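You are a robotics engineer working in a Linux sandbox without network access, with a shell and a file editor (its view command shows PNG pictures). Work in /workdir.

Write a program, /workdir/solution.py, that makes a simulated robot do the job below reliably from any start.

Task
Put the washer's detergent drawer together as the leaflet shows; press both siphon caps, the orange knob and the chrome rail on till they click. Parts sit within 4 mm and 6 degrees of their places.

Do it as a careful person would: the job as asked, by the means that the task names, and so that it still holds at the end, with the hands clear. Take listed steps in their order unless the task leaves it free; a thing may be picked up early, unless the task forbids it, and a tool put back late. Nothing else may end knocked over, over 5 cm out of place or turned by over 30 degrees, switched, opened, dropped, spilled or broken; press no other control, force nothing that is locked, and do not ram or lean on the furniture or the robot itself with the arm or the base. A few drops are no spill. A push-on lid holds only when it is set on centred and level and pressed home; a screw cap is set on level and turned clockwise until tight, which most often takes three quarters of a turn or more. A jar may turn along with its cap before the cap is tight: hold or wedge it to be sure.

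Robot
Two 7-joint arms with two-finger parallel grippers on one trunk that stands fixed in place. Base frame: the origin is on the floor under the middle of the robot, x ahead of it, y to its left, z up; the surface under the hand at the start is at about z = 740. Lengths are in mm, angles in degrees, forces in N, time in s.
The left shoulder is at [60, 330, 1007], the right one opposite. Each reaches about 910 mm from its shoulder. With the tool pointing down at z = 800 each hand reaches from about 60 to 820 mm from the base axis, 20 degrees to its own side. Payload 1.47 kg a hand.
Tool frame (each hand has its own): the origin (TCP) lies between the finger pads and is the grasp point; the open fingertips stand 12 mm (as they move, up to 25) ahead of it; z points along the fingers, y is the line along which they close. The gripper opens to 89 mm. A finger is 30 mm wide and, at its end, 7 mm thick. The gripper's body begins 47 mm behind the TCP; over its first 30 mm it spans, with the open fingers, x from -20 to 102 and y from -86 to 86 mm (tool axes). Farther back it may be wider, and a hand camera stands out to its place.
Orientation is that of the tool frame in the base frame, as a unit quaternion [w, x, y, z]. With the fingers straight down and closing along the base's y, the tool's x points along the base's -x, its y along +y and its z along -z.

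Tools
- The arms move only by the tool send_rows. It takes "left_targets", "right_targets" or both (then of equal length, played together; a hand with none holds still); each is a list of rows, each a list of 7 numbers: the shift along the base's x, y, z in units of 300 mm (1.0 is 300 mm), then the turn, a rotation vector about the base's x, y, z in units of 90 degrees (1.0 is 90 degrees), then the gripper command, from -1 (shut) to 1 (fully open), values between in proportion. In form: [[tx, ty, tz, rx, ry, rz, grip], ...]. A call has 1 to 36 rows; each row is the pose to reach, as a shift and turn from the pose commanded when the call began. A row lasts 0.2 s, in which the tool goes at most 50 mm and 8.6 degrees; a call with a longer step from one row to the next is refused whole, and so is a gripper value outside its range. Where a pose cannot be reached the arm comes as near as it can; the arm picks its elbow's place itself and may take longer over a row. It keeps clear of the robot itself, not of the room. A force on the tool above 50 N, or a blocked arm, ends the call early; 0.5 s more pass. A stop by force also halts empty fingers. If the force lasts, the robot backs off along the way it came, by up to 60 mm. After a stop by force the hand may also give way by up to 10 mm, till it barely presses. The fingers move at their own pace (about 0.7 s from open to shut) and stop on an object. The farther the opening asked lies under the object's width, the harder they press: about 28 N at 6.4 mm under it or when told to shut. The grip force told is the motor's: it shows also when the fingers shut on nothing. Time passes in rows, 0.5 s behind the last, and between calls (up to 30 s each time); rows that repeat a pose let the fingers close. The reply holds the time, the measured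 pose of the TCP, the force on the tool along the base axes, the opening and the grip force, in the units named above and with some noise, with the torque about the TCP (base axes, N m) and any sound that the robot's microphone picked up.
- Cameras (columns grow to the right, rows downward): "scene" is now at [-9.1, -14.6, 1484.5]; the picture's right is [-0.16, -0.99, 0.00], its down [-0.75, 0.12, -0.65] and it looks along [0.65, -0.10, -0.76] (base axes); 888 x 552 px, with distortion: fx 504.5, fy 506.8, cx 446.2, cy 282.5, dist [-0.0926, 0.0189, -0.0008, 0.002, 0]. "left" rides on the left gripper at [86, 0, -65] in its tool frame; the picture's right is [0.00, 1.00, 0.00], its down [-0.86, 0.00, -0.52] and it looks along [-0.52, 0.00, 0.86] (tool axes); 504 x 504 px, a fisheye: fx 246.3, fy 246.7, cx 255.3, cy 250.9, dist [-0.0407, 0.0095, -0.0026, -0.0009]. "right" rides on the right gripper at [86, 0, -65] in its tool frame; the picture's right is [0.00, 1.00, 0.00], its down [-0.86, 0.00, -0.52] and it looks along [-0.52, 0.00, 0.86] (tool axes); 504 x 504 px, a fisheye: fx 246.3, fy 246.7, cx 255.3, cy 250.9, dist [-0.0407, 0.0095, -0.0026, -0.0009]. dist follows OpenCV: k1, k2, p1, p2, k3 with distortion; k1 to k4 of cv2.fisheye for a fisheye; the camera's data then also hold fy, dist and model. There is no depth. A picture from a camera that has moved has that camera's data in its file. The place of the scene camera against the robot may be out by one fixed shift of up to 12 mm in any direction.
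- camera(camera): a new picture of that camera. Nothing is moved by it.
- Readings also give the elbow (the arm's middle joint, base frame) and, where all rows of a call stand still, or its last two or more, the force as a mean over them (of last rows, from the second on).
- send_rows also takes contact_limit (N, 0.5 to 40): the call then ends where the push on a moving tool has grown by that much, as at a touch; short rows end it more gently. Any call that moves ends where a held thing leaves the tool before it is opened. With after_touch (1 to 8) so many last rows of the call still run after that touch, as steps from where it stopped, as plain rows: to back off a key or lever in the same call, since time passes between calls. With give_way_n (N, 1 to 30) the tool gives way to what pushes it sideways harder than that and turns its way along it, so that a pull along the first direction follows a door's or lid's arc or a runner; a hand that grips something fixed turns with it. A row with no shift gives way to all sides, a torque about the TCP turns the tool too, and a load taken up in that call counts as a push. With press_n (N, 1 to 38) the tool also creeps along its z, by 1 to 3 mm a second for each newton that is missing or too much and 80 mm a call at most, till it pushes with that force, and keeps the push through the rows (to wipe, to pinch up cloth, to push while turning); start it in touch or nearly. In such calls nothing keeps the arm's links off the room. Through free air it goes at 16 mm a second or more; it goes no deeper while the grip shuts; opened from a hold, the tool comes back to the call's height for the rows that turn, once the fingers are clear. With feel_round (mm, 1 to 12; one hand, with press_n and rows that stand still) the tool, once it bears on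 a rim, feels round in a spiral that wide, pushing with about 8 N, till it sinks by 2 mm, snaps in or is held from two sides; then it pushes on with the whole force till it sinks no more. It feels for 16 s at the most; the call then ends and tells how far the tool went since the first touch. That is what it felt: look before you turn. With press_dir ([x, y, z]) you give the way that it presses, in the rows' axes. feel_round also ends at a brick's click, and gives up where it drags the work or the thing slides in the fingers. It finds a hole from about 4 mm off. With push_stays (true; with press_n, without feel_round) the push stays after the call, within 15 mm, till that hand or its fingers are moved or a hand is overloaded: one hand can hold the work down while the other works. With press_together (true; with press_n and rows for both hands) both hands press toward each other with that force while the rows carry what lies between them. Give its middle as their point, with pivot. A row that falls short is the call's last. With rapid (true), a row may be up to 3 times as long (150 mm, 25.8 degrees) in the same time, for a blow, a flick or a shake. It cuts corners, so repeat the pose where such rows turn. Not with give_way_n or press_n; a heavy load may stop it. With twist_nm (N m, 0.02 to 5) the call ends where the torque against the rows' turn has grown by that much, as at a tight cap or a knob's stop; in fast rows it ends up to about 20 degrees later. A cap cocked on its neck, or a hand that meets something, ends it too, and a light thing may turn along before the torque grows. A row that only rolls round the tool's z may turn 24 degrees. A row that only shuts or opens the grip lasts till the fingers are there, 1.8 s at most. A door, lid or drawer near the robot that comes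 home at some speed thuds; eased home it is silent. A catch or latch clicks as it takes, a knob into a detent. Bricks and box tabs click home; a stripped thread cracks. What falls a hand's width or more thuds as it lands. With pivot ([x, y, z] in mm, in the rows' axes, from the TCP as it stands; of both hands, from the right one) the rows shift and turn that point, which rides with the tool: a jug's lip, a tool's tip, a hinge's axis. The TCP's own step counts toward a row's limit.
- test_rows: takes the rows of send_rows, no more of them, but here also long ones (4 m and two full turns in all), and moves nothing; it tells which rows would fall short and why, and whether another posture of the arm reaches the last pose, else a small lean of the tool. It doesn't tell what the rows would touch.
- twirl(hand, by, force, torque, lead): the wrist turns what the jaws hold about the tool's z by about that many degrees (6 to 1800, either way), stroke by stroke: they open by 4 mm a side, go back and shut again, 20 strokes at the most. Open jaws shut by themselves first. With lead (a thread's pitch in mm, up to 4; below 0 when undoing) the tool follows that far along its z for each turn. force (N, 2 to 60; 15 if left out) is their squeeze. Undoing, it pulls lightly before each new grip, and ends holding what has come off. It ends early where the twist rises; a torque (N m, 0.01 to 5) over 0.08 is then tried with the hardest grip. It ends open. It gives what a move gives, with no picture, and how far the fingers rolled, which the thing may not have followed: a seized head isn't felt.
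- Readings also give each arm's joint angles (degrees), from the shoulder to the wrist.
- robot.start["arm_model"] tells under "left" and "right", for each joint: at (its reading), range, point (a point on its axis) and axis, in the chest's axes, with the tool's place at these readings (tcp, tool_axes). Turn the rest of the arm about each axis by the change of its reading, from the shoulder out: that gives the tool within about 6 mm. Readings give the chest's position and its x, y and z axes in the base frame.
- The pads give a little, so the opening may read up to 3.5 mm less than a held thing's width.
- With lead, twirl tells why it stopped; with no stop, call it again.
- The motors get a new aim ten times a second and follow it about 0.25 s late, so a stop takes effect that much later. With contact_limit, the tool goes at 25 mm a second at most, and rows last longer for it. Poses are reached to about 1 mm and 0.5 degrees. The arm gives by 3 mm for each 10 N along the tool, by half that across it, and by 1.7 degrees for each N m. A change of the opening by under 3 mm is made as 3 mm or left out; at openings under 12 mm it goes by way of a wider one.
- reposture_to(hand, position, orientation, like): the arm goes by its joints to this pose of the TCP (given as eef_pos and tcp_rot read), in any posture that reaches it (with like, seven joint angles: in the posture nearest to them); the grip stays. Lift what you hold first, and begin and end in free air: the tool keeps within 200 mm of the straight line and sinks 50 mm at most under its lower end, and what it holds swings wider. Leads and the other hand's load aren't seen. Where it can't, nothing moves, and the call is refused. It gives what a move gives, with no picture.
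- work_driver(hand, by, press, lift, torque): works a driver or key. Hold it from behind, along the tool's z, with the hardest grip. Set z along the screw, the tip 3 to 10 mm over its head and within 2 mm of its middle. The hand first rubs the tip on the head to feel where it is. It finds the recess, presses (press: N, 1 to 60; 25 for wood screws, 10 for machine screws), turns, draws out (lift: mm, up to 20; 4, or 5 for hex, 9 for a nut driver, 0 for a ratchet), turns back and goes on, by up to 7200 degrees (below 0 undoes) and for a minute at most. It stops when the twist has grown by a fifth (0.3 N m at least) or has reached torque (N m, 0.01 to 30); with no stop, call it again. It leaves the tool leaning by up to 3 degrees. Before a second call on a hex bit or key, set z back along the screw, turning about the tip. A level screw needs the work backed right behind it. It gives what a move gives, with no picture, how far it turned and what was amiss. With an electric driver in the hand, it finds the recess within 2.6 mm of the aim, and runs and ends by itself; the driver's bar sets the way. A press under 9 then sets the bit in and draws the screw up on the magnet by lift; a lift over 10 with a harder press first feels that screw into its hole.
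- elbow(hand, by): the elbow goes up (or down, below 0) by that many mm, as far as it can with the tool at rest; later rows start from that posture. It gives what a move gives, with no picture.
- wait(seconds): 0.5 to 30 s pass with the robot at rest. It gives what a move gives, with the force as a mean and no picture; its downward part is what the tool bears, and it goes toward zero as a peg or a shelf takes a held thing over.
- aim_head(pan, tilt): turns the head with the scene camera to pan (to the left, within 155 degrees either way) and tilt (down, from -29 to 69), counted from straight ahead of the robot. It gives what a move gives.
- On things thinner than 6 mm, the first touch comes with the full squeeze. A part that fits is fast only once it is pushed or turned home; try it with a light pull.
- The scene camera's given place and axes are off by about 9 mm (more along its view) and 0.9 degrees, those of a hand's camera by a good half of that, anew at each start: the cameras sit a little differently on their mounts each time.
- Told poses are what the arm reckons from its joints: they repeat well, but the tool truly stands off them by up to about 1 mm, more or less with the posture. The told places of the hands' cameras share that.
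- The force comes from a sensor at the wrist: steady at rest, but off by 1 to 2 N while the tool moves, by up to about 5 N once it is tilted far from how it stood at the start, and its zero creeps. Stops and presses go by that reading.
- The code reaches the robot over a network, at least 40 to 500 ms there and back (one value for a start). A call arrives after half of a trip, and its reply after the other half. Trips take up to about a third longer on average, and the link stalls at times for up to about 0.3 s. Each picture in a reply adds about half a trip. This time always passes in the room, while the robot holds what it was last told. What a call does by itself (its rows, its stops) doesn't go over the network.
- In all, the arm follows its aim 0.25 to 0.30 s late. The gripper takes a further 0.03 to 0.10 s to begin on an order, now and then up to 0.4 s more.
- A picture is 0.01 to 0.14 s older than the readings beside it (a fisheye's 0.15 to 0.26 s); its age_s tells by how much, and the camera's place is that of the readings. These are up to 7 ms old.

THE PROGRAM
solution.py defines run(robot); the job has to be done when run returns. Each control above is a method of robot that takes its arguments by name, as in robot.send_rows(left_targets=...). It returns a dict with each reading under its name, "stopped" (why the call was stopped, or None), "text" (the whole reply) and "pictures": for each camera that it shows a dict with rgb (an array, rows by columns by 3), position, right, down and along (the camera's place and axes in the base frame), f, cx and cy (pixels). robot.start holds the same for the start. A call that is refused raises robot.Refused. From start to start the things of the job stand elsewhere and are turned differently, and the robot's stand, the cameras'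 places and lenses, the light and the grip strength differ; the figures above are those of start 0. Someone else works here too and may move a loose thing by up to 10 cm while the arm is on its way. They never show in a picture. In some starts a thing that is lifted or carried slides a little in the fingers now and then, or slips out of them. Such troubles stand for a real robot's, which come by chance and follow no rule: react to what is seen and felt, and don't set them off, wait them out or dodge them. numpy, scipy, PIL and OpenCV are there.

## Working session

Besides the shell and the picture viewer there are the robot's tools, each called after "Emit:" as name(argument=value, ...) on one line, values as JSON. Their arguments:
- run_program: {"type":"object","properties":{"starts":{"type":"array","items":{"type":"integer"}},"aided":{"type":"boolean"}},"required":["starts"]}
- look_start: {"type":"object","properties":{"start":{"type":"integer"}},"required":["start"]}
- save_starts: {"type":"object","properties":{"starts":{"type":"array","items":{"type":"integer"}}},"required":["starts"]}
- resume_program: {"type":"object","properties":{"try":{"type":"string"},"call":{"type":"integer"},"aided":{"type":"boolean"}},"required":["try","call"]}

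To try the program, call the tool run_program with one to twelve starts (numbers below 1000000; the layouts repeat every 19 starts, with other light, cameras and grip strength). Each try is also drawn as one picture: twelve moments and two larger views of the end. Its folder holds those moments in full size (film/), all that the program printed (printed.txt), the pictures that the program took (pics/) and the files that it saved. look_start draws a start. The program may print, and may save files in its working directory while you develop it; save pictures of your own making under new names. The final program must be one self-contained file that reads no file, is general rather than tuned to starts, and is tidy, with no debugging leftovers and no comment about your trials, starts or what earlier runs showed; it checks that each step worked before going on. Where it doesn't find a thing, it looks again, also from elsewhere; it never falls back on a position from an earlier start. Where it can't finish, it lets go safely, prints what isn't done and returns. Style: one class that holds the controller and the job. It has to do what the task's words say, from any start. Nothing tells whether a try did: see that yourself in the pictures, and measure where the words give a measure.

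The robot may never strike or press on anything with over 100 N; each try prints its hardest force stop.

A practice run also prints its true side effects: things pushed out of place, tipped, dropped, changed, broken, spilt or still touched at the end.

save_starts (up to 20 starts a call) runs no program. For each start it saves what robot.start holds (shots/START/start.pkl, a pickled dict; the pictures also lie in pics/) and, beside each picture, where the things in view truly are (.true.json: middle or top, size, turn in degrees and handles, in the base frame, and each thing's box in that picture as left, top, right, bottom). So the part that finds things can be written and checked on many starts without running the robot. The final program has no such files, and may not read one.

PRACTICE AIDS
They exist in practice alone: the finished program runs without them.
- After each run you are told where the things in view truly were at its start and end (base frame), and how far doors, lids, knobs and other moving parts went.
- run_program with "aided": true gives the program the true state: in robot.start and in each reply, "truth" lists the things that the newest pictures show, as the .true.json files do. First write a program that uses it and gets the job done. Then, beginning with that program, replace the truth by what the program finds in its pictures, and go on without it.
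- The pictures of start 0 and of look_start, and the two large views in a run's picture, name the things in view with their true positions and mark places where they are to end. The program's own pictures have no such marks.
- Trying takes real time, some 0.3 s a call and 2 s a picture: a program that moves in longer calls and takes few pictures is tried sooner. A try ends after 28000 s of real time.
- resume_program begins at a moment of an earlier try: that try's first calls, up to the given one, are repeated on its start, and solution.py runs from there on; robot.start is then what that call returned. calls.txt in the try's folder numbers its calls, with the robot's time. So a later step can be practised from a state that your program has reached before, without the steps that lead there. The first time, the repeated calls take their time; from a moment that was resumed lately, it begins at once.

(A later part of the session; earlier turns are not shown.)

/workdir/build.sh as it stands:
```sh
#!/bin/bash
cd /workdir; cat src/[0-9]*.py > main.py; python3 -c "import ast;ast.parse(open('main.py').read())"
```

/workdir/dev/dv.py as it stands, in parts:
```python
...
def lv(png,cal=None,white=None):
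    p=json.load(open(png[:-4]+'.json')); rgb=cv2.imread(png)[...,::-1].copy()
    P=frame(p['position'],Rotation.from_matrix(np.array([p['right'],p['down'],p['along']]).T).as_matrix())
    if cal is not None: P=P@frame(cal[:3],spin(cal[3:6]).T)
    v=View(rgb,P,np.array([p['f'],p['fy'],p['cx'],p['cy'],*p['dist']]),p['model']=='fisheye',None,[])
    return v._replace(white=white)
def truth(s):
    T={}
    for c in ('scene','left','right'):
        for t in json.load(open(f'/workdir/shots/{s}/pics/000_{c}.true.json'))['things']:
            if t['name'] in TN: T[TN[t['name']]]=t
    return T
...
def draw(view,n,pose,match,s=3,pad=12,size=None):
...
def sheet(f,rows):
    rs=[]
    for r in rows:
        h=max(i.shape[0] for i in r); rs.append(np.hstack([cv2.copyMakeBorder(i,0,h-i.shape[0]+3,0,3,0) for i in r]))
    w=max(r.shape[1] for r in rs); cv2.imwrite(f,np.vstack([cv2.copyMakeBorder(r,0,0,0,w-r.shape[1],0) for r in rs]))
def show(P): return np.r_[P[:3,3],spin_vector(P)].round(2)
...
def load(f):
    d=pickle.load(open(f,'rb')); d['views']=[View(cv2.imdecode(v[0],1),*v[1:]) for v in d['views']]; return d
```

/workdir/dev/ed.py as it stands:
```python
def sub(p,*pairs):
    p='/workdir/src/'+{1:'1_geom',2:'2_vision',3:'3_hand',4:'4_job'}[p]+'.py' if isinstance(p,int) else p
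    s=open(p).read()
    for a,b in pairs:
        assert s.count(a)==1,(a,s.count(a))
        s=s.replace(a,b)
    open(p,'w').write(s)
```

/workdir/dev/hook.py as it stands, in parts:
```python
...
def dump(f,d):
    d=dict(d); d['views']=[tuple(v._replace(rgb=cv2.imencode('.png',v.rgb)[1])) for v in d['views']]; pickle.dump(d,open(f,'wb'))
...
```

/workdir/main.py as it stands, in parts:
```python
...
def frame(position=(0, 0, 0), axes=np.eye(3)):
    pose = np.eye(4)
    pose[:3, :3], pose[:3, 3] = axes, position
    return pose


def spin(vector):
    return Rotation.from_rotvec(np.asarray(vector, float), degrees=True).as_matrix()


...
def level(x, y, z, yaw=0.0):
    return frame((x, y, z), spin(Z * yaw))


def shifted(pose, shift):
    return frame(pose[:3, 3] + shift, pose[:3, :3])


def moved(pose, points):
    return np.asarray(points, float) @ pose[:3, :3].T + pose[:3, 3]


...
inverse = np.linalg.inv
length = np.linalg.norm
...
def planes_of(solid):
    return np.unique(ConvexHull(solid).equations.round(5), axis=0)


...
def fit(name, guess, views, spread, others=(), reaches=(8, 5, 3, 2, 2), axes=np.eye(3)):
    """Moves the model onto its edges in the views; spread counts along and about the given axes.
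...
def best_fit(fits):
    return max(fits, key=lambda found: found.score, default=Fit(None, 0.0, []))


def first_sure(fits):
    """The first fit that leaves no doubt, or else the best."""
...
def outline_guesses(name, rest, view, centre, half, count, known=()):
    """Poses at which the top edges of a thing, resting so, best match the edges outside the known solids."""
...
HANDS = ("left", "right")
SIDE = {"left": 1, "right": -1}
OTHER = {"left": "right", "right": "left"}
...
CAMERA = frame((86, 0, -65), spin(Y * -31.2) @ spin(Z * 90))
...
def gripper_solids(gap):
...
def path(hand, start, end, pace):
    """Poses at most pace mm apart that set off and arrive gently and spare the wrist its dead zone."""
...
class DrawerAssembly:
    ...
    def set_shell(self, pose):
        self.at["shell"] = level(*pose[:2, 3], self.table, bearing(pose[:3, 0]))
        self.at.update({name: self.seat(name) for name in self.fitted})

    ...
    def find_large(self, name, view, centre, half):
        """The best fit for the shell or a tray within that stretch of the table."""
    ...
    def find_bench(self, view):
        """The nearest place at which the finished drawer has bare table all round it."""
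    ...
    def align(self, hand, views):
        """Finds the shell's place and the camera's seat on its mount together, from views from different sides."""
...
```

```bash
cd /workdir; ls runs/031_start161/pics | grep png | tr '\n' ' '; cat dev/dv.py; python3 - <<'E'
import cv2,glob,numpy as np
fs=sorted(glob.glob('/workdir/runs/031_start161/pics/*.png'))
a=[f for f in fs if 'scene' in f][1]; b=[f for f in fs if 'scene' not in f][2]
A,B=cv2.imread(a),cv2.imread(b); B=cv2.copyMakeBorder(B,0,48,0,0,0)
cv2.imwrite('/tmp/m.png',np.hstack([A,B])); print(a,b)
E
```

```text
000_left.png 000_right.png 000_scene.png 008_scene.png 011_right.png 015_scene.png 018_right.png 022_scene.png 027_right.png 031_scene.png 034_right.png 038_scene.png 043_right.png 047_scene.png 050_right.png 054_scene.png 059_right.png 063_scene.png 066_right.png 069_scene.png 074_right.png 077_scene.png 079_right.png 083_scene.png 088_right.png 091_scene.png 093_right.png 097_scene.png import sys,json,glob,pickle; sys.path.insert(0,'/workdir')
from main import *
np.set_printoptions(suppress=True,precision=2,linewidth=170)
TN={'detergent drawer shell':'shell','liquid gate':'gate','drawer divider':'divider','prewash insert':'insert','softener cover':'cover','drawer front panel':'panel','blue siphon cap':'blue cap','pink siphon cap':'pink cap','release knob':'knob','chrome grip rail':'rail','drawer front tray':'right tray','drawer insert tray':'left tray'}
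def lv(png,cal=None,white=None):
    p=json.load(open(png[:-4]+'.json')); rgb=cv2.imread(png)[...,::-1].copy()
    P=frame(p['position'],Rotation.from_matrix(np.array([p['right'],p['down'],p['along']]).T).as_matrix())
    if cal is not None: P=P@frame(cal[:3],spin(cal[3:6]).T)
    v=View(rgb,P,np.array([p['f'],p['fy'],p['cx'],p['cy'],*p['dist']]),p['model']=='fisheye',None,[])
    return v._replace(white=white)
def truth(s):
    T={}
    for c in ('scene','left','right'):
        for t in json.load(open(f'/workdir/shots/{s}/pics/000_{c}.true.json'))['things']:
            if t['name'] in TN: T[TN[t['name']]]=t
    return T
def tpose(n,t):
    P=level(0,0,0,t['yaw'])
    if 'cap' in n: P=P@frame(axes=spin(Y*-90))
    return shifted(P,np.array(t['centre'])-moved(P,SHAPES[n].centre))
def draw(view,n,pose,match,s=3,pad=12,size=None):
    px=project(view,moved(pose,SHAPES[n].corners)); lo=np.clip(px.min(0)-pad,0,view.rgb.shape[1]-30).astype(int); hi=np.maximum(px.max(0)+pad,lo+20).astype(int)
    im=view.rgb[lo[1]:hi[1],lo[0]:hi[0],::-1]
    if im.size==0: return np.zeros((20,20,3),np.uint8)
    if size: s=size/max(im.shape[:2])
    im=cv2.resize(im,None,fx=s,fy=s,interpolation=cv2.INTER_CUBIC)
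    if match is not None and len(match[0]):
        r=misses(view,pose,match)
        for p,w,e in zip(project(view,moved(pose,match[0])),match[3],r):
            cv2.circle(im,tuple(np.round(((p-lo+.5)*s-.5)*8).astype(int)),8,(0,255,0) if w>.3 and abs(e)<1 else (0,0,255),-1,cv2.LINE_AA,3)
    return im
def sheet(f,rows):
    rs=[]
    for r in rows:
        h=max(i.shape[0] for i in r); rs.append(np.hstack([cv2.copyMakeBorder(i,0,h-i.shape[0]+3,0,3,0) for i in r]))
    w=max(r.shape[1] for r in rs); cv2.imwrite(f,np.vstack([cv2.copyMakeBorder(r,0,0,0,w-r.shape[1],0) for r in rs]))
def show(P): return np.r_[P[:3,3],spin_vector(P)].round(2)
def job(run,n):
    j=DrawerAssembly.__new__(DrawerAssembly); j.__dict__.update(pickle.load(open(f'/workdir/runs/{run}/state_{n}.pkl','rb'))); j.dir=f'/workdir/runs/{run}'
    for a,b in (('fallen',set()),('missed',[]),('held',None),('fitted',[])):
        if not hasattr(j,a): setattr(j,a,b)
    if not hasattr(j,'white'):
        j.white={}
        for hand in HANDS:
            px=[]
            for f in sorted(glob.glob(f'{j.dir}/pics/0[3-7]*_{hand}.png')):
                v=lv(f); v=v._replace(pose=v.pose@j.mount[hand])
                if 200<length(v.pose[:3,3]-moved(j.at['shell'],(0,0,50)))<260: px.append(pixels_of('shell',j.at['shell'],v))
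            j.white[hand]=np.median(np.vstack(px),axis=0)
    return j
def jview(j,pic,hand,gap=89,white=None):
    v=lv(f'{j.dir}/pics/{pic:03d}_{hand}.png',white=j.white[hand]); P=v.pose@inverse(CAMERA)
    return v._replace(pose=v.pose@j.mount[hand],blockers=[planes_of(moved(P,s)) for s in gripper_solids(gap)])
def load(f):
    d=pickle.load(open(f,'rb')); d['views']=[View(cv2.imdecode(v[0],1),*v[1:]) for v in d['views']]; return d
/workdir/runs/031_start161/pics/008_scene.png /workdir/runs/031_start161/pics/011_right.png
```

View /tmp/m.png

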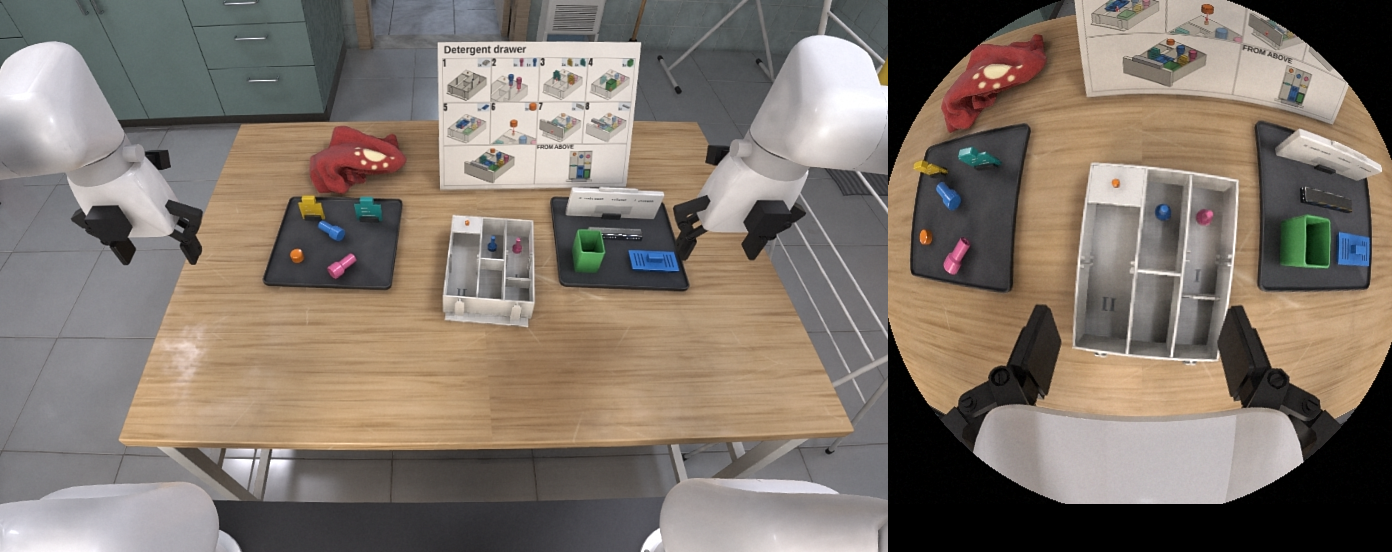

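```bash
cd /workdir/dev && cat > fl.py <<'E'
from dv import *
def hv(f,gap=89):
    v=lv(f); P=v.pose@inverse(CAMERA)
    return v._replace(blockers=[planes_of(moved(P,s)) for s in gripper_solids(gap)])
if __name__=='__main__':
    rows=[]
    for pic in ('011','018','027'):
        v=hv(f'/workdir/runs/031_start161/pics/{pic}_right.png')
        G=outline_guesses('shell',level(0,0,740),v,(585,-95),(125,125),3); r=[]
        for g in G:
            f=fit('shell',g,[v],(12,12,12,1,1,5)); print(pic,show(g),'->',show(f.pose),round(f.score,2)); r.append(draw(v,'shell',f.pose,f.matches[0],size=400))
            f=fit('shell',g,[v],(15,15,15,2,2,5),reaches=(16,8,5,3,2)); print('     wide',show(f.pose),round(f.score,2))
        rows.append(r)
        g=level(586,-96,740,-96)
        for dz in (-15,-8,0,8,15):
            f=fit('shell',shifted(g,Z*dz),[v],(12,12,12,1,1,5)); print('   truth dz',dz,show(f.pose),round(f.score,2))
    sheet('/tmp/m.png',rows[:1])
E
python3 fl.py
```

```text
011 [ 585. -100.  740.    0.    0.   84.] -> [583.96 -98.1  737.08   0.5    0.59  83.95] 0.43
     wide [578.31 -86.83 735.34  11.27 -11.24  83.28] 0.58
011 [ 580.  -137.5  740.    -0.    -0.   -96. ] -> [ 582.67 -138.73  743.79   -0.55   -1.36  -95.8 ] 0.42
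     wide [ 575.03 -142.29  730.21    3.76   -9.86  -94.53] 0.39
011 [ 580. -145.  740.    0.    0.   84.] -> [ 582.06 -145.33  744.03   -1.4     0.71   84.2 ] 0.43
     wide [ 570.88 -158.12  724.9    -6.03    8.36   83.6 ] 0.39
   truth dz -15 [577.69 -93.46 722.58  -0.66   0.46 -96.12] 0.96
   truth dz -8 [577.69 -93.46 722.58  -0.66   0.46 -96.12] 0.96
   truth dz 0 [577.69 -93.47 722.59  -0.67   0.46 -96.12] 0.96
   truth dz 8 [577.69 -93.46 722.59  -0.67   0.46 -96.12] 0.96
   truth dz 15 [585.65 -99.46 745.81   0.89  -9.98 -96.45] 0.35
018 [ 585. -100.  740.    0.    0.   84.] -> [584.09 -98.47 736.83   0.48   0.43  83.87] 0.43
     wide [579.8  -87.25 735.54  11.41 -11.45  83.22] 0.58
018 [ 580. -145.  740.    0.    0.   84.] -> [ 582.09 -145.76  743.68   -1.23    0.78   84.12] 0.42
     wide [ 571.54 -152.77  722.62    0.32    1.77   83.71] 0.51
018 [597.5 -67.5 740.    0.    0.   -6. ] -> [594.52 -68.86 739.84  -0.32   1.46  -6.39] 0.39
     wide [593.03 -65.55 747.16   3.15   1.25  -6.01] 0.3
   truth dz -15 [577.87 -93.95 722.48  -0.65   0.43 -96.16] 0.95
   truth dz -8 [577.87 -93.95 722.48  -0.65   0.43 -96.16] 0.95
   truth dz 0 [577.87 -93.95 722.48  -0.65   0.43 -96.16] 0.95
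   truth dz 8 [577.87 -93.94 722.48  -0.65   0.43 -96.16] 0.95
   truth dz 15 [585.48 -97.44 742.05   2.83  -7.47 -96.25] 0.32
027 [ 585. -100.  740.    0.    0.   84.] -> [584.06 -98.19 737.26   0.42   0.75  83.92] 0.43
     wide [579.07 -86.76 735.81  11.48 -11.31  83.23] 0.58
027 [ 580.  -137.5  740.    -0.    -0.   -96. ] -> [ 582.78 -138.8   744.27   -1.18   -0.98  -95.92] 0.43
     wide [ 575.3  -142.9   731.56    3.15  -10.65  -94.48] 0.38
027 [ 580. -145.  740.    0.    0.   84.] -> [ 581.92 -145.5   743.95   -1.34    1.04   84.15] 0.42
     wide [ 571.07 -155.82  723.38   -2.94    5.74   83.68] 0.42
   truth dz -15 [577.71 -93.51 722.62  -0.71   0.42 -96.15] 0.96
   truth dz -8 [577.71 -93.51 722.62  -0.71   0.43 -96.15] 0.96
   truth dz 0 [577.71 -93.51 722.62  -0.71   0.43 -96.15] 0.96
   truth dz 8 [577.71 -93.51 722.62  -0.71   0.43 -96.15] 0.96
   truth dz 15 [ 585.09 -100.18  744.42   -0.37  -10.29  -96.56] 0.35
```

View /tmp/m.png

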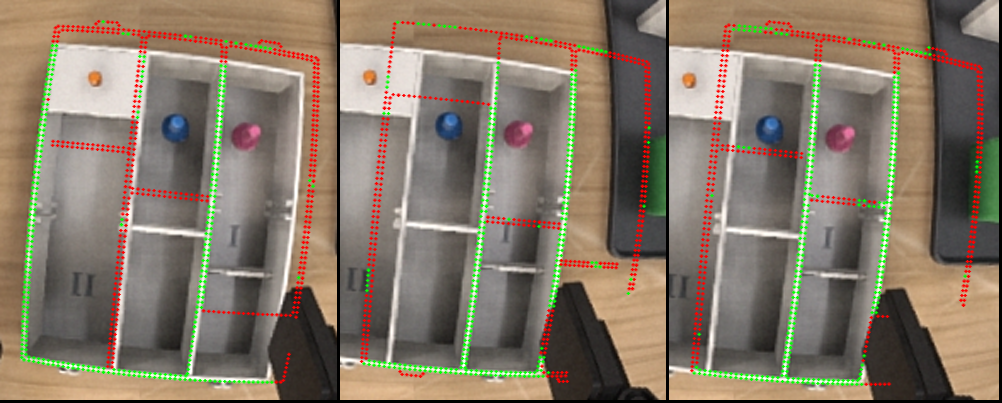

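```bash
cd /workdir/dev && cat > fl2.py <<'E'
from fl import *
rows=[]
for s in (151,153,154,162):
    fs=[f for f in sorted(glob.glob(f'/workdir/runs/031_start{s}/pics/*.png')) if '000_' not in f]
    print(s,[f.split('/')[-1][:-4] for f in fs[:12]])
    r=[cv2.resize(cv2.imread(f),(252,252)) for f in fs[1:7]]; rows.append(r)
sheet('/tmp/m.png',rows)
E
python3 fl2.py
```

```text
151 ['008_scene', '011_right', '015_right', '023_right', '025_right', '029_right', '044_right', '052_right', '054_right', '057_right', '059_right', '063_left']
153 ['008_scene', '011_right', '015_right', '029_right', '038_right', '040_right', '043_right', '045_right', '052_right', '056_left', '060_left', '074_left']
154 ['007_scene', '010_left', '014_left', '022_left', '024_left', '028_left', '043_left', '051_left', '053_left', '056_left', '058_left', '062_right']
162 ['008_scene', '011_right', '015_right', '023_right', '026_right', '030_right', '045_right', '053_right', '055_right', '058_right', '060_right', '064_left']
```

View /tmp/m.png

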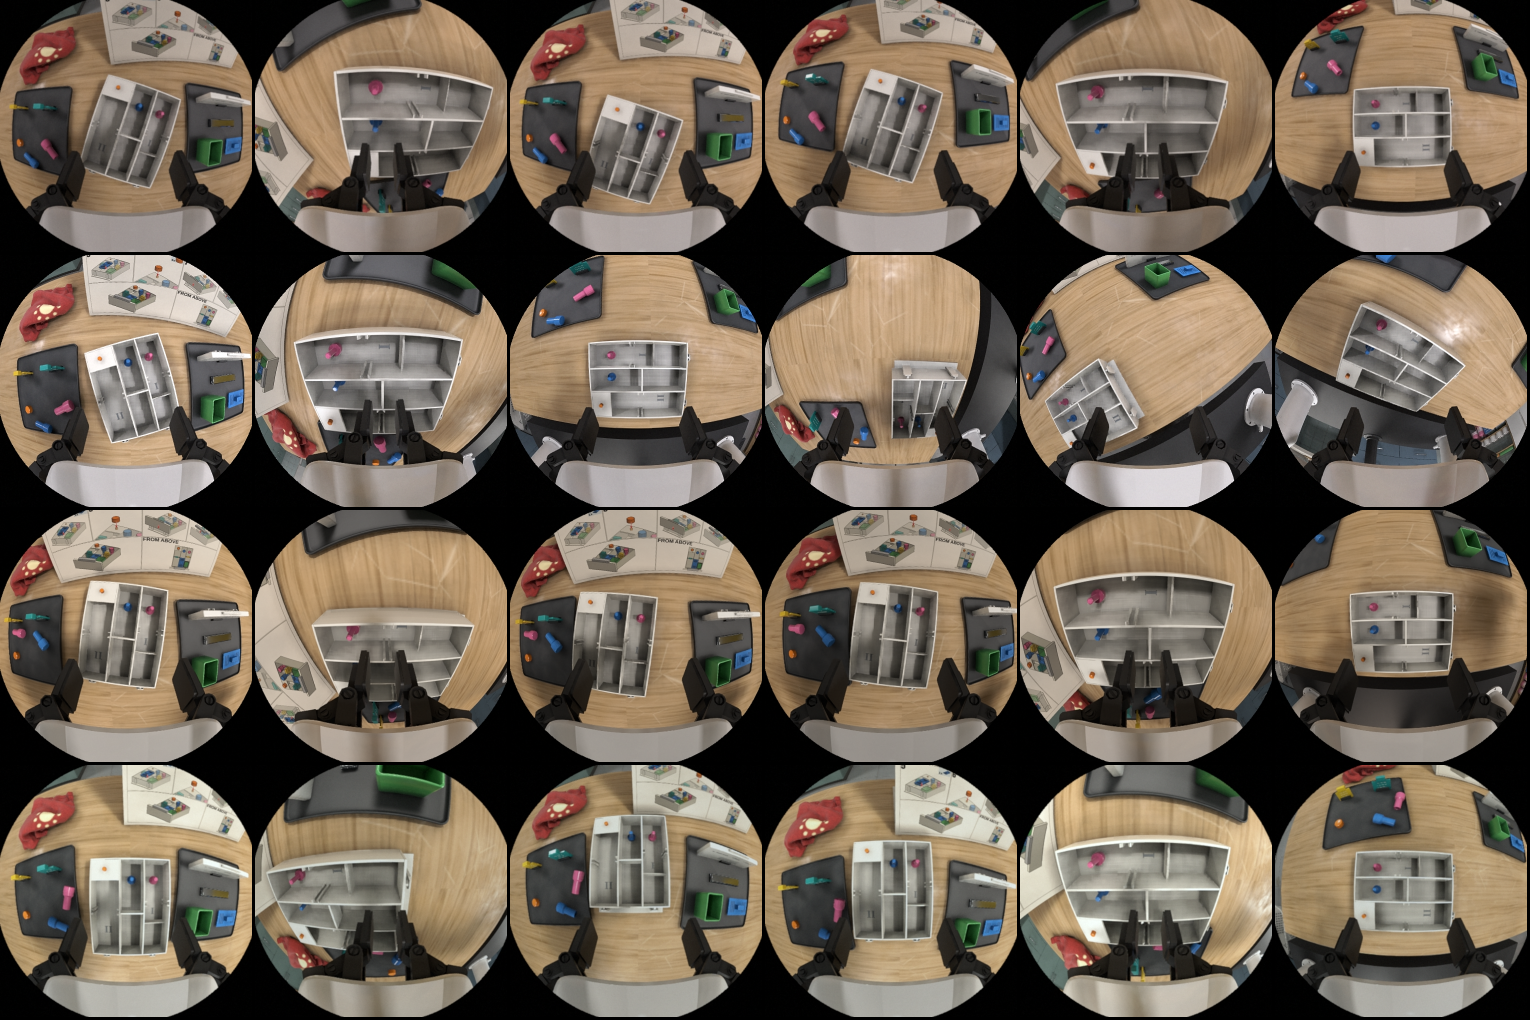

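```bash
cd /workdir/dev && cat > off.py <<'E'
"find_large + align on recorded pictures with large made-up camera offsets"
from fl import *
import time,os
def fresh():
    j=DrawerAssembly.__new__(DrawerAssembly); j.table=740.; j.at={}; j.fitted=[]; j.mount={h:np.eye(4) for h in HANDS}; return j
def refs():
    R=[]
    for d in sorted(glob.glob('/workdir/runs/02[456]_*')+glob.glob('/workdir/runs/031_*')):
        fs=[f for f in sorted(glob.glob(d+'/pics/*.png')) if '000_' not in f]
        if 'scene' in fs[2]: continue
        h=fs[1].split('_')[-1][:-4]; j=fresh(); sc=j.find_large('shell',lv(fs[0]),(530,0),(290,320)).pose
        V=[hv(fs[1]),hv(fs[2],24)]; j.set_shell(j.find_large('shell',V[0],sc[:3,3],(125,125)).pose)
        try: j.align(h,V)
        except Setback: print(d,'moved'); continue
        print(d[-12:],h,show(j.mount[h])); R.append((d,h,fs,sc,j.at['shell'],j.mount[h]))
    pickle.dump(R,open('/tmp/refs.pkl','wb'))
if __name__=='__main__':
    if sys.argv[1]=='refs': refs(); sys.exit()
    R=pickle.load(open('/tmp/refs.pkl','rb')); k=int(sys.argv[1]); rng=np.random.default_rng(k); res={}
    for d,h,fs,sc,S,M in R[k::2]:
        for dz in eval(sys.argv[2]):
            off=frame((*rng.normal(0,5,2),dz),spin(rng.normal(0,.6,3)))
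            V=[v._replace(pose=v.pose@M@inverse(off)) for v in (hv(fs[1]),hv(fs[2],24))]
            j=fresh(); j.set_shell(sc); t=time.process_time(); f=j.find_large('shell',V[0],sc[:3,3],(125,125)); t=time.process_time()-t
            e=show(inverse(S)@f.pose); ok1=f.score>.6 and length(e[:2])<25 and abs(e[5])<4; ok2=False
            if ok1:
                j.set_shell(f.pose)
                try: j.align(h,V); e2=show(inverse(S)@j.at['shell']); ok2=length(e2[:2])<3; res.setdefault(('err',dz),[]).append(length(e2[:2]))
                except Setback: e2='disagree'
            if not ok2: print(d[-12:],dz,show(off)[:2],round(f.score,2),e,ok1 and e2)
            res.setdefault(('found',dz),[]).append(ok1); res.setdefault(('aligned',dz),[]).append(ok2); res.setdefault(('cpu',0),[]).append(t)
    print({k:round(float(np.mean(v)),2) for k,v in sorted(res.items())})
E
export OMP_NUM_THREADS=1; timeout 550 python3 off.py refs
```

```text
024_start122 right [ 0.53  4.   -7.78  0.08  0.47 -0.85]
024_start123 right [ 5.53 -0.21  1.33  0.32 -0.31  0.41]
024_start124 right [ 5.97  4.28  6.31 -0.36 -0.01 -0.28]
024_start125 right [-1.22  1.87 -1.63  0.01 -0.38  0.67]
024_start126 right [ -6.66   1.13 -12.    -0.32   0.19   0.67]
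024_start128 right [ 4.06 -5.4   0.86  0.44 -0.09  0.84]
025_start129 right [-1.1   6.31  0.27 -0.32 -0.76  0.81]
025_start130 left [-0.7   4.73  3.41  0.3  -0.14  0.27]
025_start131 left [-2.42  2.56  1.07  0.51  0.17  0.17]
025_start132 right [-2.78  2.45 -4.2  -0.07 -0.04  0.44]
025_start133 right [-4.33  0.59  0.27 -0.33 -0.41 -0.27]
025_start134 right [ 2.63 -2.55  6.18  0.09 -0.07  0.96]
025_start135 left [ 2.17  1.56 -5.15 -0.67  0.07  0.73]
025_start136 right [-1.83 -5.95  8.15  0.07 -0.33  0.92]
025_start137 right [-0.04 -0.45 -7.02 -0.65  0.63  0.31]
025_start138 right [ 0.09 -2.85 -8.64 -0.25 -0.24  0.62]
026_start139 right [ 2.61 -1.01  1.71  0.02  0.05 -0.37]
026_start140 right [ 2.65  0.14  6.71 -0.08  0.75  0.33]
026_start141 right [-3.46  1.34  2.1   0.07 -0.11  0.11]
026_start142 right [-5.04  2.36 -0.33  0.5  -0.27  0.32]
026_start143 right [-5.18 -4.15 -6.85 -0.13  0.03  0.35]
026_start144 right [-0.74 -0.46  6.23 -0.11 -0.12  0.8 ]
026_start145 right [ 0.15  2.64 -5.84  0.02  0.58 -0.49]
026_start146 left [-1.86 -5.94 12.08 -0.23 -0.11  0.79]
026_start147 left [-1.8  -1.93 -2.86 -0.1   0.05  0.34]
026_start148 right [ 1.05 -2.19 -0.69  0.08 -0.19  1.  ]
026_start149 left [-3.12  5.63  0.66 -0.51 -0.31  0.19]
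026_start150 left [-0.35  1.28  1.32  0.4   0.1   0.49]
/workdir/runs/031_start151 moved
031_start152 right [-1.12  4.54 -0.8  -0.12  0.02  0.95]
031_start153 right [-0.13 -3.5  -8.45 -0.11 -0.26  0.73]
/workdir/runs/031_start154 moved
031_start155 right [-0.13  0.75  0.84 -0.   -0.34  0.62]
031_start157 right [-3.26 -1.93  0.67 -0.38  0.71  0.09]
031_start158 right [ 0.6   4.78  1.95  0.18 -0.01 -0.08]
031_start159 right [ 0.98 -0.94 12.64  0.23 -0.15  0.67]
031_start160 right [ 3.21  0.83  4.59 -0.8   0.08  0.16]
/workdir/runs/031_start162 moved
```

```bash
cd /workdir/dev && export OMP_NUM_THREADS=1; (timeout 550 python3 off.py 0 "(-26,-18,-12,12,18,26)" > /tmp/a.txt & timeout 550 python3 off.py 1 "(-26,-18,-12,12,18,26)" > /tmp/b.txt; wait); tail -qn1 /tmp/a.txt /tmp/b.txt
cd /workdir && python3 - <<'E'
import sys; sys.path.insert(0,'dev')
from ed import sub
sub(4,('''        spread = (12, 12, 12, 1, 1, 5) if name == "shell" else (10, 10, 1, 0.3, 0.3, 5)
        guesses = outline_guesses(name, level(0, 0, self.table), view, centre[:2], half, 3)
        found = best_fit(fit(name, guess, [view], spread) for guess in guesses)
''','''        # To a camera that is off along its view, the shell seems to stand higher or lower than the table.
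        spread, lifts = ((12, 12, 12, 1, 1, 5), (0, 16, -16)) if name == "shell" else ((10, 10, 1, 0.3, 0.3, 5), (0,))
        found = best_fit(fit(name, guess, [view], spread) for lift in lifts for guess in outline_guesses(
            name, level(0, 0, self.table + lift), view, centre[:2], half, 3))
'''))
E
./build.sh
```

```text
{('aligned', -26): 0.0, ('aligned', -18): 0.17, ('aligned', -12): 0.67, ('aligned', 12): 1.0, ('aligned', 18): 0.56, ('aligned', 26): 0.0, ('cpu', 0): 1.6, ('err', -18): 0.04, ('err', -12): 0.06, ('err', 12): 0.06, ('err', 18): 0.1, ('found', -26): 0.0, ('found', -18): 0.17, ('found', -12): 0.72, ('found', 12): 1.0, ('found', 18): 0.56, ('found', 26): 0.0}
{('aligned', -26): 0.0, ('aligned', -18): 0.12, ('aligned', -12): 0.76, ('aligned', 12): 1.0, ('aligned', 18): 0.35, ('aligned', 26): 0.0, ('cpu', 0): 1.61, ('err', -18): 0.08, ('err', -12): 0.1, ('err', 12): 0.06, ('err', 18): 0.07, ('found', -26): 0.0, ('found', -18): 0.12, ('found', -12): 0.76, ('found', 12): 1.0, ('found', 18): 0.35, ('found', 26): 0.0}
```

```bash
cd /workdir/dev && export OMP_NUM_THREADS=1; (timeout 570 python3 off.py 0 "(-28,-20,-8,8,20,28)" > /tmp/a.txt & timeout 570 python3 off.py 1 "(-28,-20,-8,8,20,28)" > /tmp/b.txt; wait); cat /tmp/a.txt /tmp/b.txt | cut -c1-400
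```

```text
024_start123 -28 [1.73 4.11] 0.45 [ 13.65  -9.59   0.     0.     0.   179.99] False
024_start125 -28 [10.59 -5.56] 0.95 [16.38  0.95  0.    0.    0.    0.36] disagree
024_start128 -28 [0.27 1.36] 0.98 [-4.64 -7.35  0.    0.    0.    0.15] disagree
025_start130 -20 [-11.25  -0.69] 0.98 [14.25 -4.53  0.    0.    0.    0.23] disagree
025_start132 -20 [-5.   -6.25] 0.92 [ 9.86 -4.4   0.    0.    0.   -0.25] disagree
026_start142 -28 [-3.13  1.67] 0.89 [-6.68 11.15  0.    0.    0.   -0.36] disagree
026_start146 -28 [5.69 0.08] 0.96 [-1.92  3.04  0.    0.    0.    0.4 ] disagree
026_start148 -28 [3.37 5.03] 0.47 [  5.04  -6.74   0.     0.     0.   179.41] False
031_start159 20 [-6.85 10.88] 0.95 [ -9.74 -12.13   0.     0.     0.    -0.71] disagree
{('aligned', -28): 0.65, ('aligned', -20): 0.88, ('aligned', -8): 1.0, ('aligned', 8): 1.0, ('aligned', 20): 0.94, ('aligned', 28): 1.0, ('cpu', 0): 4.91, ('err', -28): 0.19, ('err', -20): 0.04, ('err', -8): 0.06, ('err', 8): 0.05, ('err', 20): 0.13, ('err', 28): 0.1, ('found', -28): 0.88, ('found', -20): 1.0, ('found', -8): 1.0, ('found', 8): 1.0, ('found', 20): 1.0, ('found', 28): 1.0}
```

```bash
cd /workdir && python3 - <<'E'
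import sys; sys.path.insert(0,'dev')
from ed import sub
sub(4,('''        # To a camera that is off along its view, the shell seems to stand higher or lower than the table.
        spread, lifts = ((12, 12, 12, 1, 1, 5), (0, 16, -16)) if name == "shell" else ((10, 10, 1, 0.3, 0.3, 5), (0,))
        found = best_fit(fit(name, guess, [view], spread) for lift in lifts for guess in outline_guesses(
            name, level(0, 0, self.table + lift), view, centre[:2], half, 3))
''','''        spread, lifts = ((12, 12, 12, 1, 1, 5), OFF_ALONG) if name == "shell" else ((10, 10, 1, 0.3, 0.3, 5), (0,))
        found = first_sure(best_fit(fit(name, guess, [view], spread) for guess in outline_guesses(
            name, level(0, 0, self.table + lift), view, centre[:2], half, 3)) for lift in lifts)
'''),
('''        guesses = [shifted(self.at["shell"], step) for step in product((0, 9, -9), repeat=3)]
        singles = [first_sure(fit("shell", guess, [view], (15, 15, 15, 2, 2, 5), reaches=(16, 8, 5, 3, 2))
                              for guess in guesses) for view in views]
''','''        steps = sorted(product(OFF_ACROSS, OFF_ACROSS, OFF_ALONG), key=length)
        singles = [first_sure(fit("shell", shifted(self.at["shell"], view.pose[:3, :3] @ step), [view],
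                                  (15, 15, 15, 2, 2, 5), reaches=(16, 8, 5, 3, 2)) for step in steps) for view in views]
'''),
('''NUDGES = ''','''OFF_ACROSS, OFF_ALONG = (0, 10, -10), (0, -12, 12, -24, 24)  # how far a camera may be off, across and along its view
NUDGES = '''))
E
./build.sh; awk 'length>120' main.py
cd dev; export OMP_NUM_THREADS=1; (timeout 570 python3 -u off.py 0 "(-28,-20,-8,8,20,28)" > /tmp/a.txt & timeout 570 python3 -u off.py 1 "(-28,-20,-8,8,20,28)" > /tmp/b.txt; wait); cat /tmp/a.txt /tmp/b.txt | cut -c1-400
```

```text
{('aligned', -28): 1.0, ('aligned', -20): 1.0, ('aligned', -8): 1.0, ('aligned', 8): 1.0, ('aligned', 20): 1.0, ('aligned', 28): 1.0, ('cpu', 0): 3.7, ('err', -28): 0.1, ('err', -20): 0.05, ('err', -8): 0.07, ('err', 8): 0.05, ('err', 20): 0.06, ('err', 28): 0.14, ('found', -28): 1.0, ('found', -20): 1.0, ('found', -8): 1.0, ('found', 8): 1.0, ('found', 20): 1.0, ('found', 28): 1.0}
031_start159 20 [-6.85 10.88] 0.95 [ -9.75 -12.13   0.     0.     0.    -0.71] disagree
{('aligned', -28): 1.0, ('aligned', -20): 1.0, ('aligned', -8): 1.0, ('aligned', 8): 1.0, ('aligned', 20): 0.94, ('aligned', 28): 1.0, ('cpu', 0): 3.79, ('err', -28): 0.05, ('err', -20): 0.06, ('err', -8): 0.08, ('err', 8): 0.05, ('err', 20): 0.06, ('err', 28): 0.11, ('found', -28): 1.0, ('found', -20): 1.0, ('found', -8): 1.0, ('found', 8): 1.0, ('found', 20): 1.0, ('found', 28): 1.0}
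```

```bash
cd /workdir/dev && cat > off2.py <<'E'
"4-view calibration of the second hand with large made-up offsets"
from off import *
R=pickle.load(open('/tmp/refs.pkl','rb')); k=int(sys.argv[1]); rng=np.random.default_rng(k); res={}
for d,h,fs,sc,S,M in R[k::2]:
    hs=[f.split('_')[-1][:-4] for f in fs[3:12]]; a=hs[1]
    if hs[1:]!=[a]*4+[OTHER[a]]*4: print(d,'skip'); continue
    j=fresh(); j.mount[h]=M; vv=lambda f,hand:(lambda v:v._replace(pose=v.pose@j.mount[hand]))(hv(f))
    j.set_shell(j.find_large('shell',vv(fs[3],hs[0]),(370,0),(125,125)).pose)
    try: j.align(a,[vv(f,a) for f in fs[4:8]]); S1=j.at['shell']; b=OTHER[a]; j.align(b,[vv(f,b) for f in fs[8:12]])
    except Setback: print(d,'ref failed'); continue
    M2=j.mount[b]; S2=j.at['shell']; V=[vv(f,b) for f in fs[8:12]]
    for dz in (-28,-18,18,28):
        off=frame((*rng.normal(0,5,2),dz),spin(rng.normal(0,.7,3))); j=fresh(); j.set_shell(S1)
        try: j.align(b,[v._replace(pose=v.pose@inverse(off)) for v in V]); e=show(inverse(off)@j.mount[b])
        except Setback: e=np.ones(6)*99
        ok=length(e[:3])<1 and length(e[3:])<.3
        if not ok: print(d[-12:],show(off),e)
        res.setdefault(dz,[]).append(ok)
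print({k:(sum(v),len(v)) for k,v in res.items()})
E
export OMP_NUM_THREADS=1; (timeout 570 python3 -u off2.py 0 > /tmp/a.txt & timeout 570 python3 -u off2.py 1 > /tmp/b.txt; wait); cat /tmp/a.txt /tmp/b.txt | cut -c1-300
```

```text
/workdir/runs/024_start124 skip
/workdir/runs/026_start147 skip
{-28: (np.int64(16), 16), -18: (np.int64(16), 16), 18: (np.int64(16), 16), 28: (np.int64(16), 16)}
/workdir/runs/031_start153 skip
{-28: (np.int64(16), 16), -18: (np.int64(16), 16), 18: (np.int64(16), 16), 28: (np.int64(16), 16)}
```

```bash
cd /workdir/dev && cat > off3.py <<'E'
"errors of what the head camera tells, over all recorded starts"
from off import *
k=int(sys.argv[1]); seen=set(); out=[]
TT={}
for lay in range(19):
    T=truth(lay); TT[lay]=T
for d in sorted(glob.glob('/workdir/runs/0[123]*_start*'),reverse=True):
    s=int(d.split('start')[-1])
    if s in seen or s%2!=k or int(d.split('/')[-1][:3])<16: continue
    fs=[f for f in sorted(glob.glob(d+'/pics/*scene.png')) if '000_' not in f]
    if not fs: continue
    seen.add(s); T=TT[s%19]; v=lv(fs[0]); j=fresh(); f=j.find_large('shell',v,(530,0),(290,320)); j.set_shell(f.pose)
    S=level(*T['shell']['centre'][:2],740,T['shell']['yaw'])@frame((0,9,0)); row=[s,round(f.score,2),(f.pose-S)[:2,3].round()]
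    for side in HANDS:
        g=j.find_large(f'{side} tray',v,(620,260*SIDE[side]),(200,200)); t=T.get(f'{side} tray')
        row+=[round(g.score,2),(g.pose[:2,3]-t['centre'][:2]).round() if t else None]
    print(*row,j.find_bench(v)[:2]); out.append((s,fs[0],row))
E
export OMP_NUM_THREADS=1; (timeout 570 python3 -u off3.py 0 > /tmp/a.txt & timeout 570 python3 -u off3.py 1 > /tmp/b.txt; wait); cat /tmp/a.txt /tmp/b.txt | sed -E 's/\.( |\])/\1/g; s/ +/ /g' | cut -c1-120 | paste - - | column -t -s$'\t' | head -50
```

```text
bash: column: command not found
```

```bash
cat /tmp/a.txt /tmp/b.txt | sed -E 's/\.( |\])/\1/g; s/ +/ /g' | cut -c1-120 | paste -d'|' - - | head -50
```

```text
162 0.95 [33 4] 0.55 [32 24] 0.45 [20 -9] [365 0]|160 0.97 [ 0 -5] 0.68 [-2 4] 0.68 [ 5 -12] [355 5]
158 0.97 [ 6 13] 0.68 [15 17] 0.71 None [335 0]|156 0.98 [-10 5] 0.67 [-13 2] 0.7 None [370 0]
154 0.92 [ -0 -10] 0.7 [ 4 -5] 0.68 [ 4 -19] [320 0]|152 0.97 [25 9] 0.7 [27 15] 0.68 [50 -2] [395 0]
6 0.95 [-16 7] 0.68 [-20 12] 0.71 None [310 0]|4 0.95 [ 2 -7] 0.7 [ 9 -1] 0.7 None [380 0]
2 0.92 [ 2 14] 0.68 [ 1 30] 0.69 [7 4] [325 0]|0 0.96 [21 3] 0.7 [30 12] 0.66 [38 -3] [395 0]
150 0.95 [2 0] 0.65 None 0.68 [25 -4] [390 0]|148 0.96 [-12 2] 0.66 [-15 6] 0.64 None [365 0]
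146 0.96 [31 1] 0.73 [31 18] 0.68 [ 55 -13] [410 0]|144 0.99 [ 1 -19] 0.66 [ -1 -17] 0.67 [ 15 -32] [380 0]
142 0.94 [25 -9] 0.66 [23 7] 0.66 None [415 0]|140 0.95 [18 10] 0.68 [23 25] 0.7 [31 -4] [355 0]
138 0.92 [ 29 -11] 0.81 None 0.66 [ 67 -26] [430 0]|136 0.95 [ 9 -3] 0.67 [ 6 13] 0.63 [ 11 -23] [340 0]
134 0.97 [-15 2] 0.69 [-14 -1] 0.66 [-9 7] [320 0]|132 0.98 [12 -6] 0.69 [10 5] 0.71 None [420 -10]
130 0.97 [23 7] 0.65 [26 14] 0.66 [41 3] [365 0]|128 0.95 [ 21 -12] 0.67 [21 6] 0.68 None [360 0]
126 0.97 [ 6 -6] 0.73 [ 5 -10] 0.7 [22 -7] [430 0]|124 0.98 [13 2] 0.55 [14 15] 0.67 [30 -4] [355 -5]
122 0.94 [-0 12] 0.65 [ 5 24] 0.67 [ 8 -2] [350 15]|8 0.98 [-27 13] 0.68 [-29 14] 0.65 [-21 18] [325 20]
120 0.97 [13 -6] 0.7 [15 -3] 0.61 None [340 0]|118 0.97 [ 3 -6] 0.66 [ 8 -2] 0.68 None [385 0]
106 0.98 [ 23 -20] 0.67 [ 31 -15] 0.66 [ 21 -28] [405 0]|116 0.9 [25 5] 0.67 [28 5] 0.65 [31 2] [350 0]
114 0.96 [-7 12] 0.71 [-6 14] 0.7 [5 5] [370 0]|98 0.96 [11 0] 0.69 [14 3] 0.68 [18 -5] [350 10]
96 0.97 [13 14] 0.7 [10 33] 0.68 [26 -2] [340 0]|112 0.95 [4 0] 0.73 None 0.7 [22 -3] [395 5]
110 0.93 [8 1] 0.65 [12 7] 0.59 None [385 0]|108 0.94 [26 -5] 0.69 [24 -7] 0.68 [ 54 -10] [415 0]
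100 0.93 [28 -0] 0.58 None 0.69 [ 52 -18] [430 0]|104 0.94 [ 7 -8] 0.64 [ 2 -11] 0.66 None [395 0]
102 0.97 [ 6 -9] 0.71 [12 3] 0.69 [ 23 -20] [345 0]|161 0.95 [ 7 15] 0.65 [ 4 11] 0.59 None [400 0]
159 0.97 [ 21 -12] 0.71 [33 -7] 0.72 [ 42 -31] [360 0]|157 0.95 [17 15] 0.86 None 0.7 [46 16] [430 0]
155 0.95 [15 6] 0.7 [22 17] 0.68 [22 -4] [340 0]|153 0.97 [14 12] 0.7 [12 17] 0.7 [30 -1] [340 0]
151 0.97 [13 6] 0.7 [10 23] 0.72 None [405 0]|7 0.96 [ 10 -17] 0.69 [ 17 -16] 0.7 [ 29 -26] [350 0]
5 0.96 [ 0 19] 0.58 None 0.67 [29 10] [430 0]|3 0.96 [16 8] 0.7 [15 29] 0.64 [ 19 -14] [345 5]
1 0.98 [-6 8] 0.7 [-3 16] 0.67 [ 2 -2] [325 0]|149 0.97 [35 4] 0.64 [32 16] 0.67 [ 63 -11] [380 0]
147 0.98 [-4 9] 0.7 [-4 13] 0.7 None [340 0]|145 0.97 [-2 19] 0.73 [-4 22] 0.7 [15 17] [430 0]
143 0.97 [37 6] 0.57 [38 13] 0.46 [26 -3] [370 0]|141 0.98 [18 0] 0.67 [17 1] 0.62 [19 -2] [370 10]
139 0.96 [19 6] 0.71 [24 12] 0.74 None [350 0]|137 0.96 [ 3 -4] 0.69 [6 4] 0.71 None [380 0]
135 0.94 [16 2] 0.7 [18 18] 0.69 [ 23 -11] [335 0]|133 0.96 [17 4] 0.7 [17 14] 0.68 [ 44 -12] [385 0]
131 0.95 [-14 13] 0.65 None 0.67 [-1 12] [380 0]|129 0.94 [ 17 -15] 0.67 [18 -7] 0.63 None [395 0]
125 0.97 [ -2 -11] 0.64 [ -3 -10] 0.63 [ -6 -22] [375 0]|123 0.95 [-6 -5] 0.65 [-15 0] 0.65 None [385 0]
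9 0.95 [0 0] 0.68 [ 4 11] 0.67 None [400 0]|121 0.93 [ -8 -17] 0.67 [-11 -20] 0.65 [ -3 -23] [330 0]
119 0.95 [16 -2] 0.85 None 0.7 [47 -8] [430 0]|99 0.98 [-12 -11] 0.64 [-18 -8] 0.72 None [365 0]
97 0.88 [11 13] 0.7 [10 16] 0.68 [23 13] [335 0]|95 0.97 [ 6 -12] 0.66 [ 5 -11] 0.66 [ 29 -19] [380 0]
103 0.93 [-1 2] 0.67 [0 3] 0.61 [-3 -0] [355 10]|101 0.96 [20 -4] 0.7 [19 14] 0.65 None [345 0]
127 0.98 [ 7 15] 0.72 [ 1 22] 0.65 [29 13] [395 0]|117 0.96 [4 1] 0.68 [2 3] 0.65 [ 8 -4] [340 5]
115 0.97 [-5 13] 0.68 [-8 14] 0.67 [-2 15] [330 0]|113 0.96 [29 -6] 0.7 [34 0] 0.72 None [395 -10]
111 0.97 [4 2] 0.65 [ 6 12] 0.67 [21 -9] [350 0]|109 0.99 [-10 -13] 0.69 [ -8 -10] 0.69 None [335 0]
107 0.96 [5 4] 0.73 [-3 8] 0.67 [28 5] [430 0]|105 0.97 [26 -2] 0.52 [26 16] 0.48 [ 8 -12] [360 0]
```

```bash
cd /workdir/dev && cat > off4.py <<'E'
from off import *
rows=[]
for run in ('025_start138','026_start149','026_start146','031_start152'):
    d='/workdir/runs/'+run; s=int(run.split('start')[-1]); T=truth(s%19)
    fs=[f for f in sorted(glob.glob(d+'/pics/*.png')) if '000_' not in f]; v=lv(fs[0]); j=fresh()
    G=outline_guesses('right tray',level(0,0,740),v,(620,-260),(200,200),3); F=[fit('right tray',g,[v],(10,10,1,.3,.3,5)) for g in G]
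    print(run,T['right tray']['centre'],T['right tray'].get('size'),[(show(f.pose)[[0,1,5]],round(f.score,2)) for f in F])
    f=best_fit(F); r=[draw(v,'right tray',f.pose,f.matches[0],size=380)]; P=f.pose; n=0
    for p in fs[12:]:
        w=hv(p)
        if 'right' in p.split('/')[-1] and w.pose[1,3]<-150 and w.pose[0,3]>500 and w.pose[2,2]<-.8:
            g=best_fit(fit('right tray',P@level(0,0,0,t),[w],(15,15,.3,.2,.2,5),reaches=(25,12,6,3,2)) for t in (0,90))
            print('   ',p[-13:],w.pose[:3,3].round(),round(g.score,2),(g.pose[:2,3]-T['right tray']['centre'][:2]).round()); n+=1
            if g.score>.5: P=g.pose
            if n==1: r.append(draw(w,'right tray',g.pose,g.matches[0],size=380))
            if n==4: break
    rows.append(r)
sheet('/tmp/m.png',[rows[0]+rows[1],rows[2]+rows[3]])
E
python3 off4.py
```

```text
025_start138 [711.0, -343.0, 749.0] [250.0, 240.0, 18.0] [(array([ 732.19, -365.38,   85.06]), np.float64(0.54)), (array([ 777.61, -368.98,   85.55]), np.float64(0.66)), (array([ 753.67, -372.03,  175.34]), np.float64(0.6))]
    232_right.png [ 779. -370. 1010.] 0.29 [73. -9.]
    234_right.png [ 779. -369. 1011.] 0.36 [ 74. -10.]
    238_right.png [ 621. -267. 1039.] 0.55 [24. -1.]
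    241_right.png [ 654. -355.  930.] 0.48 [7. 6.]
026_start149 [609.0, -272.0, 749.0] [250.0, 240.0, 18.0] [(array([ 654.17, -281.04,   85.18]), np.float64(0.65)), (array([ 672.07, -282.71,   85.17]), np.float64(0.67)), (array([ 648.92, -285.66,  175.15]), np.float64(0.63))]
    232_right.png [ 673. -282. 1010.] 0.3 [ 55. -12.]
    235_right.png [ 559. -164. 1035.] 0.34 [55.  4.]
    237_right.png [ 552. -282.  931.] 0.43 [29. -2.]
    265_right.png [ 598. -330. 1023.] 0.29 [ 50. -10.]
026_start146 [666.0, -185.0, 749.0] [250.0, 240.0, 18.0] [(array([ 704. , -199.3,   95.5]), np.float64(0.64)), (array([ 721.2 , -197.83,   95.49]), np.float64(0.68)), (array([ 699.74, -204.78,    5.4 ]), np.float64(0.63))]
    228_right.png [ 723. -197. 1009.] 0.49 [58.  3.]
    230_right.png [ 613. -208.  930.] 0.32 [58. 13.]
    264_right.png [ 620. -256. 1027.] 0.54 [56.  2.]
    266_right.png [ 578. -255. 1028.] 0.68 [57. -1.]
031_start152 [658.0, -327.0, 749.0] [250.0, 240.0, 18.0] [(array([ 666.04, -323.07,   81.05]), np.float64(0.53)), (array([ 707.98, -329.46,   81.41]), np.float64(0.68)), (array([ 659.89, -327.23,  171.12]), np.float64(0.51))]
    232_right.png [ 710. -330. 1010.] 0.38 [50. -6.]
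    237_right.png [ 574. -248. 1044.] 0.53 [45. -2.]
    239_right.png [ 599. -335.  931.] 0.38 [36. -4.]
    267_right.png [ 595. -384. 1028.] 0.46 [47. -5.]
```

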